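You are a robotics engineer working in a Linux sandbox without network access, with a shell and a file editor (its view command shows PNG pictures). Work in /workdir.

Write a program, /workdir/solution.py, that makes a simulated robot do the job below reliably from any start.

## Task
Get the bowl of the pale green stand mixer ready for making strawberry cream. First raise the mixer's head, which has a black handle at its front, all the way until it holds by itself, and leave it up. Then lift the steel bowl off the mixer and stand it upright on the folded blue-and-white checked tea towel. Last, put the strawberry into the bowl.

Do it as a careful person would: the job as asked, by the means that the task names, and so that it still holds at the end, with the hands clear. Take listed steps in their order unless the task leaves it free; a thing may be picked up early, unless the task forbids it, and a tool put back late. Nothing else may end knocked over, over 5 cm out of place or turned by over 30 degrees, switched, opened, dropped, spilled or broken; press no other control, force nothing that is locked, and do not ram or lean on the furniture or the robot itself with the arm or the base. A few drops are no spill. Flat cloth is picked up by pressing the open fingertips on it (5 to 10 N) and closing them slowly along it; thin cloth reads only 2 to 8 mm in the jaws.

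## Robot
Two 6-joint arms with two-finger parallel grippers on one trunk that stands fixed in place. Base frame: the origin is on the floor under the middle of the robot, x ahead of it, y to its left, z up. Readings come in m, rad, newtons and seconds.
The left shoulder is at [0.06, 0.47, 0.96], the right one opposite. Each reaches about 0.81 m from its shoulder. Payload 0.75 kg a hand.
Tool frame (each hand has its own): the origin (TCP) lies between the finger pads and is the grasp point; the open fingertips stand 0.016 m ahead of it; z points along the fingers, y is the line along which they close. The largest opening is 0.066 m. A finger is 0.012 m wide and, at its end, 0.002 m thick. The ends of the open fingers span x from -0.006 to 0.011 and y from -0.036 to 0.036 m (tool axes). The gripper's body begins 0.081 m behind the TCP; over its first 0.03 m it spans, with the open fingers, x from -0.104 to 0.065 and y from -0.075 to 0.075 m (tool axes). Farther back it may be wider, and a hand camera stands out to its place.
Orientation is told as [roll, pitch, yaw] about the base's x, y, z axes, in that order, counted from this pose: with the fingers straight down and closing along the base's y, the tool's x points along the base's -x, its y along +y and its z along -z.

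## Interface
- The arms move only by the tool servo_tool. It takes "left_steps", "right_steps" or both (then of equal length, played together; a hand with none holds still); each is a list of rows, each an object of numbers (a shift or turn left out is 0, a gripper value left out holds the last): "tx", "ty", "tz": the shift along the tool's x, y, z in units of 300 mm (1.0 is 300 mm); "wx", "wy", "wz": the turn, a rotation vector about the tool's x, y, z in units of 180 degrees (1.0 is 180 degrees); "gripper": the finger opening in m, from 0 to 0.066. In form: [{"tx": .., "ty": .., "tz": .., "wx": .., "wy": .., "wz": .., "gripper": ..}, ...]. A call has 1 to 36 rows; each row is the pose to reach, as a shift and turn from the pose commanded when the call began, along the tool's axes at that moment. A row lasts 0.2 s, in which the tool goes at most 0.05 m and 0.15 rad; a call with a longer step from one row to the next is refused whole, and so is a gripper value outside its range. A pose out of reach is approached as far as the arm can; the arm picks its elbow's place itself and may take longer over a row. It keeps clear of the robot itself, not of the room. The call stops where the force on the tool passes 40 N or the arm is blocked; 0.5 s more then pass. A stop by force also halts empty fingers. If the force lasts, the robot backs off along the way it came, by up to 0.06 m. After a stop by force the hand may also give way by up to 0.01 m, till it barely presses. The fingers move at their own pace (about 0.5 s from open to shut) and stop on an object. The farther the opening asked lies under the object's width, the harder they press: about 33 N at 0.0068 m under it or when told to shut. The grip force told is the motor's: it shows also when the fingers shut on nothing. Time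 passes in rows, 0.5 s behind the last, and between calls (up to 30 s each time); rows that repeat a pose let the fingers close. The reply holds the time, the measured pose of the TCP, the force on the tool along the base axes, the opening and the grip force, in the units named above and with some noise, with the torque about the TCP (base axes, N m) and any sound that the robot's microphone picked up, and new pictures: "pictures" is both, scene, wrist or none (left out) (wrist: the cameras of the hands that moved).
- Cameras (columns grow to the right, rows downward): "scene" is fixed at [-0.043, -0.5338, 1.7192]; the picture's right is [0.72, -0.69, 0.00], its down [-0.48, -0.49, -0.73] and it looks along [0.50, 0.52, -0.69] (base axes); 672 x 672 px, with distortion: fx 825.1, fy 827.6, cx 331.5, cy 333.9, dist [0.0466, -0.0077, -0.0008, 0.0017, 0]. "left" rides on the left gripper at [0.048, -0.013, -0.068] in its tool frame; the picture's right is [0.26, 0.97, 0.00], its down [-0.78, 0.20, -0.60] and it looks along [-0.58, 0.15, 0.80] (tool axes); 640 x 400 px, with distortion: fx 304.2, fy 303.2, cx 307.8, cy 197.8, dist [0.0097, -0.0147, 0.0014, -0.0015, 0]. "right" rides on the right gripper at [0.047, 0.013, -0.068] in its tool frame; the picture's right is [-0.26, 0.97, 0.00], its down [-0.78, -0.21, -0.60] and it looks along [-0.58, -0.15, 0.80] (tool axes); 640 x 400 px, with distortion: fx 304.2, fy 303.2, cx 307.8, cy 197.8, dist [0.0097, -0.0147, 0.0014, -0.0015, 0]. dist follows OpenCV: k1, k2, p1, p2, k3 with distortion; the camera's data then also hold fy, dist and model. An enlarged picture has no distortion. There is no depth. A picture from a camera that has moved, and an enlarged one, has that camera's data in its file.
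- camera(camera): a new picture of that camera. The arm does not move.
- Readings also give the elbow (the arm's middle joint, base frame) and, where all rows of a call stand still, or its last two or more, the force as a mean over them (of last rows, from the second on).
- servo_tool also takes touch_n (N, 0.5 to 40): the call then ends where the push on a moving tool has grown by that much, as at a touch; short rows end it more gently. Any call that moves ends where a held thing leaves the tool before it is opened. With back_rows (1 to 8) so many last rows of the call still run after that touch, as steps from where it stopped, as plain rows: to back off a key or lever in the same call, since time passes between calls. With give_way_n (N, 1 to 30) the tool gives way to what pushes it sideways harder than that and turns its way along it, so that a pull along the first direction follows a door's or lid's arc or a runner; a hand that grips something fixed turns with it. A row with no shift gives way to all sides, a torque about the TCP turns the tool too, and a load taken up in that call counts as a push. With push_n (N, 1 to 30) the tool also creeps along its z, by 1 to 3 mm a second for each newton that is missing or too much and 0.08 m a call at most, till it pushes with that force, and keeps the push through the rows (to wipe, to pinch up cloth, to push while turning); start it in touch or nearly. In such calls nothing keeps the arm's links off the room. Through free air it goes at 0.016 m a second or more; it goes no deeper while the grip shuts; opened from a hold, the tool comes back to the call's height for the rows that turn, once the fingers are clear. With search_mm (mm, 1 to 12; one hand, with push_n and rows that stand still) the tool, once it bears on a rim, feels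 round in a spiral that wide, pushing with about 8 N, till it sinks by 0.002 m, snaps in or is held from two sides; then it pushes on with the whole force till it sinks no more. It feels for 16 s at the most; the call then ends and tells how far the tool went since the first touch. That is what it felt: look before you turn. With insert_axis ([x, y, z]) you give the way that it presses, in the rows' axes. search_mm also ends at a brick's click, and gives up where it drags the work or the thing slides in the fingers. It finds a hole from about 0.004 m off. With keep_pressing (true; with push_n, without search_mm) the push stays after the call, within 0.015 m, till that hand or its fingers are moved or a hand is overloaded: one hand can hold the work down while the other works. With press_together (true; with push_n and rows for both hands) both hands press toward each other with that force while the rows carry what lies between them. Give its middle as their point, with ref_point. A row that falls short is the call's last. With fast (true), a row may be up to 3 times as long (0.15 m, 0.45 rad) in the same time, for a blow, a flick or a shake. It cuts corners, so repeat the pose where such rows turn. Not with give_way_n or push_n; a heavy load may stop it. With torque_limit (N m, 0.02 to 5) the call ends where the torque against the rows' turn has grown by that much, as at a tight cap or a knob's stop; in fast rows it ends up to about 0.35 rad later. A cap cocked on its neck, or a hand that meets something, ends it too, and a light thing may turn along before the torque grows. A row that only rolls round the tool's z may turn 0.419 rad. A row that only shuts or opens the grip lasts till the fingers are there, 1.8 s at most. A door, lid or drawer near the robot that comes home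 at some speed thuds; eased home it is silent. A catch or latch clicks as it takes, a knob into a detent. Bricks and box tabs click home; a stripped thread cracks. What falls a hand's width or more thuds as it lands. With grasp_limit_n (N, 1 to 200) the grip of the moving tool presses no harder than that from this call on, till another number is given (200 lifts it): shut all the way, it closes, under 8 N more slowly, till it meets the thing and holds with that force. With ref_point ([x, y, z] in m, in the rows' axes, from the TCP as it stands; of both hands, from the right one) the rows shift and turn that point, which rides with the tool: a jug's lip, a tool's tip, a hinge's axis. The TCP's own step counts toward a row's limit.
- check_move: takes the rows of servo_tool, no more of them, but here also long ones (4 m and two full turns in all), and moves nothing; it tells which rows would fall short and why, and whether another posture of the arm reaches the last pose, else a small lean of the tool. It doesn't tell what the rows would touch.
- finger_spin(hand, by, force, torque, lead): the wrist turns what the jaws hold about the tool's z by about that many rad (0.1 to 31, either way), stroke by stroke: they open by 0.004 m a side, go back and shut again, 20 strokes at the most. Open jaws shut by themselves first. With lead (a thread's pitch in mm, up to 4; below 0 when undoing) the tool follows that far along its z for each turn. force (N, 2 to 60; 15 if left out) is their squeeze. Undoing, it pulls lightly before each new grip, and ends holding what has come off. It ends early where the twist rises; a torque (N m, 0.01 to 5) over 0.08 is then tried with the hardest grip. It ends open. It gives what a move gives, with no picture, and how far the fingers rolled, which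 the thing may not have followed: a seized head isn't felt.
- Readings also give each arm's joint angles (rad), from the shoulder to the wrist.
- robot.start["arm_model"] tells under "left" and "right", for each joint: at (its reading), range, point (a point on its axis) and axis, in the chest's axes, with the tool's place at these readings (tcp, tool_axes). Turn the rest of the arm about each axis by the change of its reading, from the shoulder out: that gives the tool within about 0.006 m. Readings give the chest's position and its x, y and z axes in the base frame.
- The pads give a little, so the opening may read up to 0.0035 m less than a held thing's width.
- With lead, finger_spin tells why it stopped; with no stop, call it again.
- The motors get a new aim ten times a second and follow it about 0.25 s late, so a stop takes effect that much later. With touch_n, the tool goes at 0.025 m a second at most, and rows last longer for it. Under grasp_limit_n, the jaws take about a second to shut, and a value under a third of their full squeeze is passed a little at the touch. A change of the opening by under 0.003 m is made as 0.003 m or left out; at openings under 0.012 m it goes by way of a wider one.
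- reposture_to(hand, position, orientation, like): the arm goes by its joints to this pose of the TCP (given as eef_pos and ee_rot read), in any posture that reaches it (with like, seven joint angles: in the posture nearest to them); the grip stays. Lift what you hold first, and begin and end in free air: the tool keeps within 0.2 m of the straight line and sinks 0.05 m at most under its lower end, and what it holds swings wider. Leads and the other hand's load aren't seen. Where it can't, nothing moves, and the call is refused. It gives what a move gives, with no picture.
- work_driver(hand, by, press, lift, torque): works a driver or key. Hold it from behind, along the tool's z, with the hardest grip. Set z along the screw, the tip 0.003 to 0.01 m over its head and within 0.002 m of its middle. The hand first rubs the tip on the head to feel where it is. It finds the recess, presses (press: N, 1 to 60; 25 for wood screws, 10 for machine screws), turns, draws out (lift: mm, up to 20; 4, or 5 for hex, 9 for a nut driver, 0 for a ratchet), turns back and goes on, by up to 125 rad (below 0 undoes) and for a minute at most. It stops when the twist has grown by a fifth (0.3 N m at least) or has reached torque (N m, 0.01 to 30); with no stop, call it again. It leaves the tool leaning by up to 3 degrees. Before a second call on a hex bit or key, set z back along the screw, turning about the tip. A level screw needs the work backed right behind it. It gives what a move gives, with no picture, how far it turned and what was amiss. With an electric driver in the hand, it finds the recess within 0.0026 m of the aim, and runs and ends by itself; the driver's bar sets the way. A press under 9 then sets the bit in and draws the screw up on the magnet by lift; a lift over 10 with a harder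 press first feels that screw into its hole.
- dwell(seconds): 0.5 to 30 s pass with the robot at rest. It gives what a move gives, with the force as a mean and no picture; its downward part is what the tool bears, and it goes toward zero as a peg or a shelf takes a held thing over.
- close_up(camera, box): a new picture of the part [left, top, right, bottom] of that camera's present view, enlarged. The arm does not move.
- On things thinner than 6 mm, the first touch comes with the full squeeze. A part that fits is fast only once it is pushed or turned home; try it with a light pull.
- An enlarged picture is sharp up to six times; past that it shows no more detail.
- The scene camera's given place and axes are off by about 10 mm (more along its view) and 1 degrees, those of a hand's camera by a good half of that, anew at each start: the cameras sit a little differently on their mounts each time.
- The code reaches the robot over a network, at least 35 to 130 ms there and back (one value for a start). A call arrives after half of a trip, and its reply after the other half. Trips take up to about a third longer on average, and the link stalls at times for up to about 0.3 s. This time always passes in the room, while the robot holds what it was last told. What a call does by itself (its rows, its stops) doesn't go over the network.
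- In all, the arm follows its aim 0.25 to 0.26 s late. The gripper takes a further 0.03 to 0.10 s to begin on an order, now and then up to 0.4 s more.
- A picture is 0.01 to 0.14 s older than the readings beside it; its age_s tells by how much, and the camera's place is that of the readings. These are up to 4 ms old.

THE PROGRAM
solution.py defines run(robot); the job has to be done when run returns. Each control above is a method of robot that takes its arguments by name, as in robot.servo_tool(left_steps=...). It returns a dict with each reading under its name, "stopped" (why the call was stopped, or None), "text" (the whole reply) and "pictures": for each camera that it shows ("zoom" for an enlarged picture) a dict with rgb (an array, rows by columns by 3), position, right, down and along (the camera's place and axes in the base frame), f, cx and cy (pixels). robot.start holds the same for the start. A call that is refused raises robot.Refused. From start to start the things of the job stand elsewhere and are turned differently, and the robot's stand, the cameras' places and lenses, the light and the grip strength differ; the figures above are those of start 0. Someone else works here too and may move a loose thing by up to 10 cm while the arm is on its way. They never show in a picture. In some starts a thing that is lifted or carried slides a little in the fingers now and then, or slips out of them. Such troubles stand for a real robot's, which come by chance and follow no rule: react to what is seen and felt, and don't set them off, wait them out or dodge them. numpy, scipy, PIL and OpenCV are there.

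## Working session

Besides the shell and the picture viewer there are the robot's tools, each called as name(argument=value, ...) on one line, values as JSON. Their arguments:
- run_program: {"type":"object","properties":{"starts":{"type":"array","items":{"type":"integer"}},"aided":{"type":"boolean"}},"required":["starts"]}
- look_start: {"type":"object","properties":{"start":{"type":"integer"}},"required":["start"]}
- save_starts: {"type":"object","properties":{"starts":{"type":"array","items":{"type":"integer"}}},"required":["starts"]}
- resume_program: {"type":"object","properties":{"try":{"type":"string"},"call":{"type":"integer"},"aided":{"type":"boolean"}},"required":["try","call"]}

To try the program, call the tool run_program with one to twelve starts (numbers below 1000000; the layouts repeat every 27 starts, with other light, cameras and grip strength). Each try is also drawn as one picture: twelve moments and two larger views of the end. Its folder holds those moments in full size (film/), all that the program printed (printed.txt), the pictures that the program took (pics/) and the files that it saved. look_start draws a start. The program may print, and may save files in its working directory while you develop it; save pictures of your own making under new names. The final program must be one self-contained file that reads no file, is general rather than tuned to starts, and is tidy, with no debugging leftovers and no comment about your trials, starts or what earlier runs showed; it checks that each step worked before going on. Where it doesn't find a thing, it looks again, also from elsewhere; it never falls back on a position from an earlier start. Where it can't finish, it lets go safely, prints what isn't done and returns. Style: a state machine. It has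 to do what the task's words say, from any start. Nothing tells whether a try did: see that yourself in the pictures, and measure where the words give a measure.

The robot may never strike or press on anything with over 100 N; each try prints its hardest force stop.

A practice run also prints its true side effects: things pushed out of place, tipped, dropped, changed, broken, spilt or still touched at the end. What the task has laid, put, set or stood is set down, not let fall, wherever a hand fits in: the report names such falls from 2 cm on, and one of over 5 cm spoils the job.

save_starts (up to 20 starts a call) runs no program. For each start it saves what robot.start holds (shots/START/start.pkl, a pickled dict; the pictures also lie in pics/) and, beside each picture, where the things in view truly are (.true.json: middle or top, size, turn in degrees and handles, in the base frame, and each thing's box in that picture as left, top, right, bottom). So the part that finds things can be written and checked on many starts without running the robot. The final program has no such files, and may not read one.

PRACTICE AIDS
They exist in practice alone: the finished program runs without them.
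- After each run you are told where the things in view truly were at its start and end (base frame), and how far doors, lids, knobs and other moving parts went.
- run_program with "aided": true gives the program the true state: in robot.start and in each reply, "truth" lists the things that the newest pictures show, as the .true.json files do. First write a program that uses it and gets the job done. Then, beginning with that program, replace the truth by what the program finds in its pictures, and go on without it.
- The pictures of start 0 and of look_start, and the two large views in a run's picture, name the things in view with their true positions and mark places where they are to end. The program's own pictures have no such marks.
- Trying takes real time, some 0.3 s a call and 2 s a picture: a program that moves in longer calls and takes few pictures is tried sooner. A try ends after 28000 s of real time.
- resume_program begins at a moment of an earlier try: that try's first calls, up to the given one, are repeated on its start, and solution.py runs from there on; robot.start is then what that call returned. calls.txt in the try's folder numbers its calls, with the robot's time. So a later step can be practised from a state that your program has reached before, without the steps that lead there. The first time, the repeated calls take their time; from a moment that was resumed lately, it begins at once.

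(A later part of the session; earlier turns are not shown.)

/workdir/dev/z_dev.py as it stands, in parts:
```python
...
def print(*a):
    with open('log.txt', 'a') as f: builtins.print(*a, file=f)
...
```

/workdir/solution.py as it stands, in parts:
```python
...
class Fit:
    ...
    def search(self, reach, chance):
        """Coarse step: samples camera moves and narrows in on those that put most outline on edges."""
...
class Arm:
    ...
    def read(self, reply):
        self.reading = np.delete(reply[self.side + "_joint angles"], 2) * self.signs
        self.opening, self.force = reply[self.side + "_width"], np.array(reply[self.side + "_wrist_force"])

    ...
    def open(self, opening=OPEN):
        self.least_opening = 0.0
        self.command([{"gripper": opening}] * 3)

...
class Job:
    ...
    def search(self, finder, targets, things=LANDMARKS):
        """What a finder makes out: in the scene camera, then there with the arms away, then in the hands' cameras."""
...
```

run_program(starts=[247,248,249,250,251,252,253,254,256,257,258,261])

```text
start 247: the program ran to its end; ended at 233 s after 99 calls; force stops 0; side effects: none; picture: runs/072_start247/film.png
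truly, at the start (base frame, m): stand mixer head middle [0.637, -0.056, 1.036], turned to -0.0 degrees (shut 0.0, open 50.0); mixer bowl middle [0.593, -0.126, 0.866], turned -45.0 degrees; folded tea towel middle [0.509, 0.127, 0.758], turned -45.0 degrees; hulled strawberry middle [0.444, -0.018, 0.768], turned -26.0 degrees
truly, at the end (base frame, m): stand mixer head middle [0.695, 0.002, 1.11], turned to 48.4 degrees (shut 0.0, open 50.0); mixer bowl middle [0.535, 0.132, 0.842], turned -17.0 degrees; folded tea towel middle [0.509, 0.127, 0.758], turned -45.0 degrees; hulled strawberry middle [0.54, 0.121, 0.791], turned -46.0 degrees
truly, parts that move: stand mixer head turns from 0 (shut) to 50 (open) degrees: -0 at the start, -0 to 50 on the way, 48.4 at the end; stand mixer beater turns from 0 (shut) to 180 (open) degrees: 0 at the start, 0 to 0 on the way, 0 at the end
Done.

start 248: the program ran to its end; ended at 304 s after 120 calls; force stops 0; side effects: none; picture: runs/072_start248/film.png
truly, at the start (base frame, m): stand mixer head middle [0.637, -0.056, 1.036], turned to -0.0 degrees (shut 0.0, open 50.0); mixer bowl middle [0.593, -0.126, 0.866], turned -45.0 degrees; folded tea towel middle [0.509, 0.127, 0.758], turned -45.0 degrees; hulled strawberry middle [0.423, -0.15, 0.768], turned -41.0 degrees
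truly, at the end (base frame, m): stand mixer head middle [0.697, 0.005, 1.112], turned to 50.0 degrees (shut 0.0, open 50.0); mixer bowl middle [0.543, 0.128, 0.842], turned -17.0 degrees; folded tea towel middle [0.509, 0.127, 0.758], turned -45.0 degrees; hulled strawberry middle [0.549, 0.12, 0.791], turned -21.0 degrees
truly, parts that move: stand mixer head turns from 0 (shut) to 50 (open) degrees: -0 at the start, -0 to 50 on the way, 50 at the end; stand mixer beater turns from 0 (shut) to 180 (open) degrees: 0 at the start, 0 to 0 on the way, 0 at the end
Done.

start 249: the program ran to its end; ended at 334 s after 111 calls; force stops 0; side effects: none; picture: runs/072_start249/film.png
truly, at the start (base frame, m): stand mixer head middle [0.672, -0.091, 1.036], turned to -0.0 degrees (shut 0.0, open 50.0); mixer bowl middle [0.628, -0.161, 0.866], turned -45.0 degrees; folded tea towel middle [0.544, 0.092, 0.758], turned -45.0 degrees; hulled strawberry middle [0.43, -0.04, 0.768], turned 79.0 degrees
truly, at the end (base frame, m): stand mixer head middle [0.732, -0.031, 1.111], turned to 49.8 degrees (shut 0.0, open 50.0); mixer bowl middle [0.576, 0.087, 0.842], turned -26.0 degrees; folded tea towel middle [0.545, 0.092, 0.758], turned -45.0 degrees; hulled strawberry middle [0.583, 0.084, 0.791], turned 73.0 degrees
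truly, parts that move: stand mixer head turns from 0 (shut) to 50 (open) degrees: -0 at the start, -0 to 49.8 on the way, 49.8 at the end; stand mixer beater turns from 0 (shut) to 180 (open) degrees: 0 at the start, 0 to 0 on the way, 0 at the end
Done.

start 250: the program ran to its end; ended at 264 s after 111 calls; force stops 3, the hardest at 40 N; side effects: none; picture: runs/072_start250/film.png
truly, at the start (base frame, m): stand mixer head middle [0.64, 0.261, 1.036], turned to -0.0 degrees (shut 0.0, open 50.0); mixer bowl middle [0.658, 0.18, 0.866], turned 0.0 degrees; folded tea towel middle [0.42, 0.3, 0.758], turned 0.0 degrees; hulled strawberry middle [0.407, -0.042, 0.768], turned -152.0 degrees
truly, at the end (base frame, m): stand mixer head middle [0.64, 0.346, 1.112], turned to 49.9 degrees (shut 0.0, open 50.0); mixer bowl middle [0.414, 0.288, 0.842], turned -107.0 degrees; folded tea towel middle [0.42, 0.3, 0.758], turned 0.0 degrees; hulled strawberry middle [0.435, 0.316, 0.791], turned -64.0 degrees
truly, parts that move: stand mixer head turns from 0 (shut) to 50 (open) degrees: -0 at the start, -0 to 50 on the way, 49.9 at the end; stand mixer beater turns from 0 (shut) to 180 (open) degrees: 0 at the start, 0 to 0.1 on the way, 0.1 at the end; stand mixer speed dial turns from 0 (shut) to 120 (open) degrees: 0 at the start, 0 to 0 on the way, 0 at the end
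Trouble: the strawberry is not where it was.
Done.

start 251: the program ran to its end; ended at 268 s after 125 calls; force stops 1, the hardest at 40 N; side effects: none; picture: runs/072_start251/film.png
truly, at the start (base frame, m): stand mixer head middle [0.637, -0.056, 1.036], turned to -0.0 degrees (shut 0.0, open 50.0); mixer bowl middle [0.593, -0.126, 0.866], turned -45.0 degrees; folded tea towel middle [0.509, 0.127, 0.758], turned -45.0 degrees; hulled strawberry middle [0.341, -0.126, 0.768], turned -10.0 degrees
truly, at the end (base frame, m): stand mixer head middle [0.697, 0.004, 1.112], turned to 49.9 degrees (shut 0.0, open 50.0); mixer bowl middle [0.541, 0.138, 0.842], turned 0.0 degrees; folded tea towel middle [0.509, 0.127, 0.758], turned -45.0 degrees; hulled strawberry middle [0.531, 0.116, 0.791], turned -2.0 degrees
truly, parts that move: stand mixer head turns from 0 (shut) to 50 (open) degrees: -0 at the start, -0 to 50 on the way, 49.9 at the end; stand mixer beater turns from 0 (shut) to 180 (open) degrees: 0 at the start, 0 to 0 on the way, 0 at the end
Trouble: the strawberry is not where it was.
Done.

start 252: the program ran to its end; ended at 248 s after 98 calls; force stops 1, the hardest at 40 N; side effects: none; picture: runs/072_start252/film.png
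truly, at the start (base frame, m): stand mixer head middle [0.637, -0.056, 1.036], turned to -0.0 degrees (shut 0.0, open 50.0); mixer bowl middle [0.593, -0.126, 0.866], turned -45.0 degrees; folded tea towel middle [0.509, 0.127, 0.758], turned -45.0 degrees; hulled strawberry middle [0.381, -0.032, 0.768], turned -11.0 degrees
truly, at the end (base frame, m): stand mixer head middle [0.697, 0.004, 1.111], turned to 49.7 degrees (shut 0.0, open 50.0); mixer bowl middle [0.547, 0.147, 0.842], turned -2.0 degrees; folded tea towel middle [0.509, 0.127, 0.758], turned -45.0 degrees; hulled strawberry middle [0.551, 0.131, 0.791], turned 10.0 degrees
truly, parts that move: stand mixer head turns from 0 (shut) to 50 (open) degrees: -0 at the start, -0 to 50 on the way, 49.7 at the end; stand mixer beater turns from 0 (shut) to 180 (open) degrees: 0 at the start, 0 to 0 on the way, 0 at the end; stand mixer speed dial turns from 0 (shut) to 120 (open) degrees: 0 at the start, 0 to 0 on the way, 0 at the end
Done.

start 253: the program ran to its end; ended at 380 s after 133 calls; force stops 0; side effects: none; picture: runs/072_start253/film.png
truly, at the start (base frame, m): stand mixer head middle [0.672, -0.091, 1.036], turned to -0.0 degrees (shut 0.0, open 50.0); mixer bowl middle [0.628, -0.161, 0.866], turned -45.0 degrees; folded tea towel middle [0.544, 0.092, 0.758], turned -45.0 degrees; hulled strawberry middle [0.402, -0.169, 0.768], turned 46.0 degrees
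truly, at the end (base frame, m): stand mixer head middle [0.732, -0.031, 1.112], turned to 49.8 degrees (shut 0.0, open 50.0); mixer bowl middle [0.579, 0.089, 0.842], turned -29.0 degrees; folded tea towel middle [0.545, 0.092, 0.758], turned -45.0 degrees; hulled strawberry middle [0.57, 0.115, 0.787], turned 148.0 degrees
truly, parts that move: stand mixer head turns from 0 (shut) to 50 (open) degrees: -0 at the start, -0 to 49.8 on the way, 49.8 at the end; stand mixer beater turns from 0 (shut) to 180 (open) degrees: 0 at the start, 0 to 0 on the way, 0 at the end
Done.

start 254: the program ran to its end; ended at 467 s after 166 calls; force stops 2, the hardest at 40 N; side effects: none; picture: runs/072_start254/film.png
truly, at the start (base frame, m): stand mixer head middle [0.708, -0.056, 1.036], turned to -0.0 degrees (shut 0.0, open 50.0); mixer bowl middle [0.663, -0.126, 0.866], turned -45.0 degrees; folded tea towel middle [0.58, 0.127, 0.758], turned -45.0 degrees; hulled strawberry middle [0.421, -0.133, 0.768], turned -112.0 degrees
truly, at the end (base frame, m): stand mixer head middle [0.767, 0.004, 1.111], turned to 49.6 degrees (shut 0.0, open 50.0); mixer bowl middle [0.602, 0.125, 0.842], turned -17.0 degrees; folded tea towel middle [0.58, 0.127, 0.758], turned -45.0 degrees; hulled strawberry middle [0.603, 0.117, 0.791], turned -86.0 degrees
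truly, parts that move: stand mixer head turns from 0 (shut) to 50 (open) degrees: -0 at the start, -0 to 49.6 on the way, 49.6 at the end; stand mixer beater turns from 0 (shut) to 180 (open) degrees: 0 at the start, 0 to 0.1 on the way, 0.1 at the end; stand mixer speed dial turns from 0 (shut) to 120 (open) degrees: 0 at the start, 0 to 0 on the way, 0 at the end
Done.

start 256: the program ran to its end; ended at 313 s after 115 calls; force stops 0; side effects: none; picture: runs/072_start256/film.png
truly, at the start (base frame, m): stand mixer head middle [0.637, -0.127, 1.036], turned to -0.0 degrees (shut 0.0, open 50.0); mixer bowl middle [0.593, -0.197, 0.866], turned -45.0 degrees; folded tea towel middle [0.509, 0.057, 0.758], turned -45.0 degrees; hulled strawberry middle [0.37, -0.129, 0.768], turned 38.0 degrees
truly, at the end (base frame, m): stand mixer head middle [0.697, -0.066, 1.112], turned to 49.9 degrees (shut 0.0, open 50.0); mixer bowl middle [0.537, 0.049, 0.842], turned -29.0 degrees; folded tea towel middle [0.509, 0.057, 0.758], turned -45.0 degrees; hulled strawberry middle [0.537, 0.036, 0.791], turned 63.0 degrees; stand mixer beater middle [0.577, -0.187, 1.074], turned to 0.0 degrees (shut 0.0, open 180.0)
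truly, parts that move: stand mixer head turns from 0 (shut) to 50 (open) degrees: -0 at the start, -0 to 49.9 on the way, 49.9 at the end; stand mixer beater turns from 0 (shut) to 180 (open) degrees: 0 at the start, 0 to 0 on the way, 0 at the end
Done.

start 257: the program ran to its end; ended at 522 s after 169 calls; force stops 0; side effects: none; picture: runs/072_start257/film.png
truly, at the start (base frame, m): stand mixer head middle [0.708, -0.056, 1.036], turned to -0.0 degrees (shut 0.0, open 50.0); mixer bowl middle [0.663, -0.126, 0.866], turned -45.0 degrees; folded tea towel middle [0.58, 0.127, 0.758], turned -45.0 degrees; hulled strawberry middle [0.489, -0.037, 0.768], turned 125.0 degrees
truly, at the end (base frame, m): stand mixer head middle [0.767, 0.004, 1.111], turned to 49.5 degrees (shut 0.0, open 50.0); mixer bowl middle [0.595, 0.101, 0.842], turned -16.0 degrees; folded tea towel middle [0.58, 0.127, 0.758], turned -45.0 degrees; hulled strawberry middle [0.552, 0.114, 0.788], turned -12.0 degrees
truly, parts that move: stand mixer head turns from 0 (shut) to 50 (open) degrees: -0 at the start, -0 to 49.5 on the way, 49.5 at the end; stand mixer beater turns from 0 (shut) to 180 (open) degrees: 0 at the start, 0 to 0.1 on the way, 0.1 at the end; stand mixer speed dial turns from 0 (shut) to 120 (open) degrees: 0 at the start, 0 to 0 on the way, 0 at the end
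Trouble: the strawberry is not where it was.
Trouble: the right hand lost its hold.
Done.

start 258: the program ran to its end; ended at 414 s after 136 calls; force stops 4, the hardest at 40 N; side effects: none; picture: runs/072_start258/film.png
truly, at the start (base frame, m): stand mixer head middle [0.708, -0.056, 1.036], turned to -0.0 degrees (shut 0.0, open 50.0); mixer bowl middle [0.663, -0.126, 0.866], turned -45.0 degrees; folded tea towel middle [0.58, 0.127, 0.758], turned -45.0 degrees; hulled strawberry middle [0.486, 0.025, 0.768], turned -37.0 degrees
truly, at the end (base frame, m): stand mixer head middle [0.766, 0.003, 1.111], turned to 48.8 degrees (shut 0.0, open 50.0); mixer bowl middle [0.593, 0.118, 0.842], turned 0.0 degrees; folded tea towel middle [0.58, 0.127, 0.758], turned -45.0 degrees; hulled strawberry middle [0.595, 0.107, 0.791], turned -85.0 degrees
truly, parts that move: stand mixer head turns from 0 (shut) to 50 (open) degrees: -0 at the start, -0 to 48.8 on the way, 48.8 at the end; stand mixer beater turns from 0 (shut) to 180 (open) degrees: 0 at the start, 0 to 0.1 on the way, 0.1 at the end; stand mixer speed dial turns from 0 (shut) to 120 (open) degrees: 0 at the start, 0 to 0 on the way, 0 at the end
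Done.

start 261: the program ran to its end; ended at 332 s after 115 calls; force stops 0; side effects: none; picture: runs/072_start261/film.png
truly, at the start (base frame, m): stand mixer head middle [0.672, -0.091, 1.036], turned to -0.0 degrees (shut 0.0, open 50.0); mixer bowl middle [0.628, -0.161, 0.866], turned -45.0 degrees; folded tea towel middle [0.544, 0.092, 0.758], turned -45.0 degrees; hulled strawberry middle [0.38, -0.095, 0.768], turned -38.0 degrees
truly, at the end (base frame, m): stand mixer head middle [0.731, -0.032, 1.111], turned to 49.2 degrees (shut 0.0, open 50.0); mixer bowl middle [0.579, 0.088, 0.842], turned -28.0 degrees; folded tea towel middle [0.545, 0.092, 0.758], turned -45.0 degrees; hulled strawberry middle [0.58, 0.087, 0.791], turned -15.0 degrees
truly, parts that move: stand mixer head turns from 0 (shut) to 50 (open) degrees: -0 at the start, -0 to 49.2 on the way, 49.2 at the end; stand mixer beater turns from 0 (shut) to 180 (open) degrees: 0 at the start, 0 to 0 on the way, 0 at the end; stand mixer speed dial turns from 0 (shut) to 120 (open) degrees: 0 at the start, 0 to 0 on the way, 0 at the end
Done.
```

View /workdir/runs/072_start257/film.png

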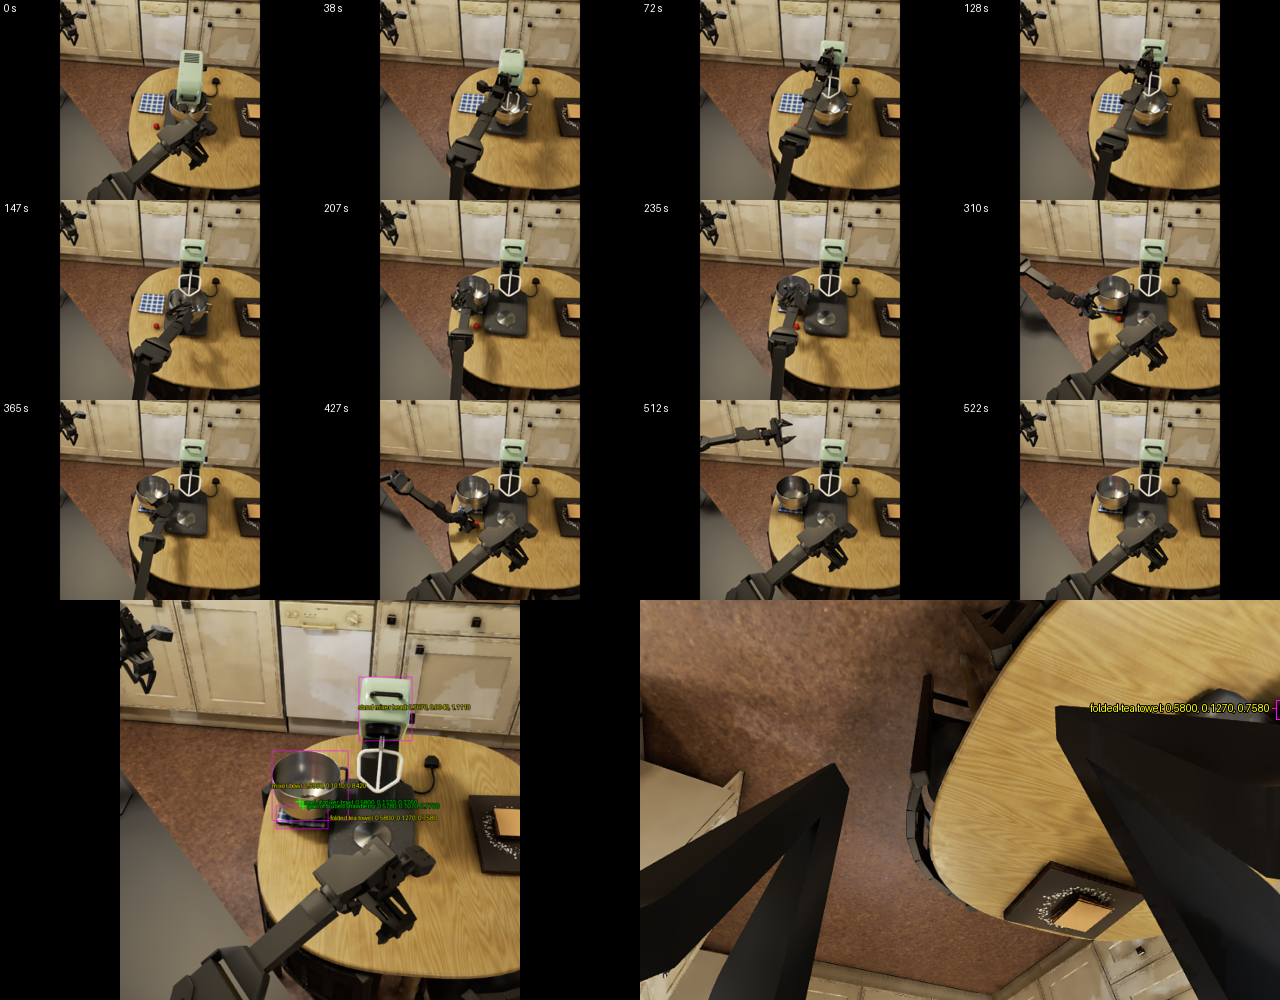

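```bash
cd /workdir; cmp solution.py runs/072_start257/solution.py && cmp solution.py runs/071_start236/solution.py && echo "same file as in both batches"
python - <<'E'
import ast,re,collections,numpy as np
src=open('solution.py').read(); t=ast.parse(src)
words=collections.Counter(re.findall(r'[A-Za-z_]\w*',src))
defs=[n.name for n in ast.walk(t) if isinstance(n,(ast.FunctionDef,ast.ClassDef))]+[x.id for n in t.body if isinstance(n,ast.Assign) for x in ast.walk(n) if isinstance(x,ast.Name) and isinstance(x.ctx,ast.Store)]
print('unused:',[d for d in defs if words[d]<2])
print('suspicious:',[l.strip() for l in src.split('\n') if re.search(r'truth|pickle|imwrite|imread|debug|trial|TODO|time\.sleep|(?<![.\w ])open\(',l)])
print('prints:',[l.strip()[:60] for l in src.split('\n') if 'print(' in l])
# bowl axis against the towel's middle; the reported middle includes half of the handle
B={236:(.586,.131,-13,.58,.127),237:(.536,.127,-5,.509,.127),238:(.588,.124,-18,.58,.127),239:(.545,.141,-21,.509,.127),240:(.608,.105,-22,.58,.127),241:(.532,.152,-5,.509,.127),242:(.6,.122,-21,.58,.127),243:(.565,.158,-21,.545,.163),244:(.42,.272,-92,.42,.3),245:(.537,.059,-16,.509,.057),246:(.548,.125,-19,.509,.127),255:(.538,.053,-8,.509,.057),247:(.535,.132,-17,.509,.127),248:(.543,.128,-17,.509,.127),249:(.576,.087,-26,.545,.092),250:(.414,.288,-107,.42,.3),251:(.541,.138,0,.509,.127),252:(.547,.147,-2,.509,.127),253:(.579,.089,-29,.545,.092),254:(.602,.125,-17,.58,.127),256:(.537,.049,-29,.509,.057),257:(.595,.101,-16,.58,.127),258:(.593,.118,0,.58,.127),261:(.579,.088,-28,.545,.092)}
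print({k:round(1e3*np.hypot(x-.0185*np.cos(np.radians(a))-u,y-.0185*np.sin(np.radians(a))-v)) for k,(x,y,a,u,v) in B.items()})
E
grep -c . runs/07[12]_start*/printed.txt | grep -v ':1$'
```

```text
same file as in both batches
unused: ['__getitem__']
suspicious: ['trial = copy.copy(world)', 'trial.towel = best[1]', 'fit = Fit(view, trial.outlines("towel"), spread, trial.towel[:3, 3])', 'return fit.carry(trial.towel)', 'return trial.towel if best[0] > 0.7 * area else None', 'trial = copy.copy(world)', 'trial.set_head(angle)', 'fit = Fit(view, trial.outlines("head", "handle"), np.diag([0.002, 0.002, 0.002, 0.01, 0.06, 0.01]), np.zeros(3))']
prints: ['print(reason)', 'print("The mixer was not found.")', 'print("Not done: " + "; ".join(undone) + "." if undone else ', 'print(f"Trouble: {trouble}.")']
{236: 15, 237: 9, 238: 10, 239: 28, 240: 19, 241: 27, 242: 3, 243: 3, 244: 10, 245: 12, 246: 22, 255: 11, 247: 13, 248: 18, 249: 15, 250: 6, 251: 17, 252: 28, 253: 19, 254: 5, 256: 12, 257: 21, 258: 11, 261: 18}
runs/071_start237/printed.txt:2
runs/071_start244/printed.txt:3
runs/071_start245/printed.txt:2
runs/071_start255/printed.txt:2
runs/072_start250/printed.txt:2
runs/072_start251/printed.txt:2
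runs/072_start257/printed.txt:3
```

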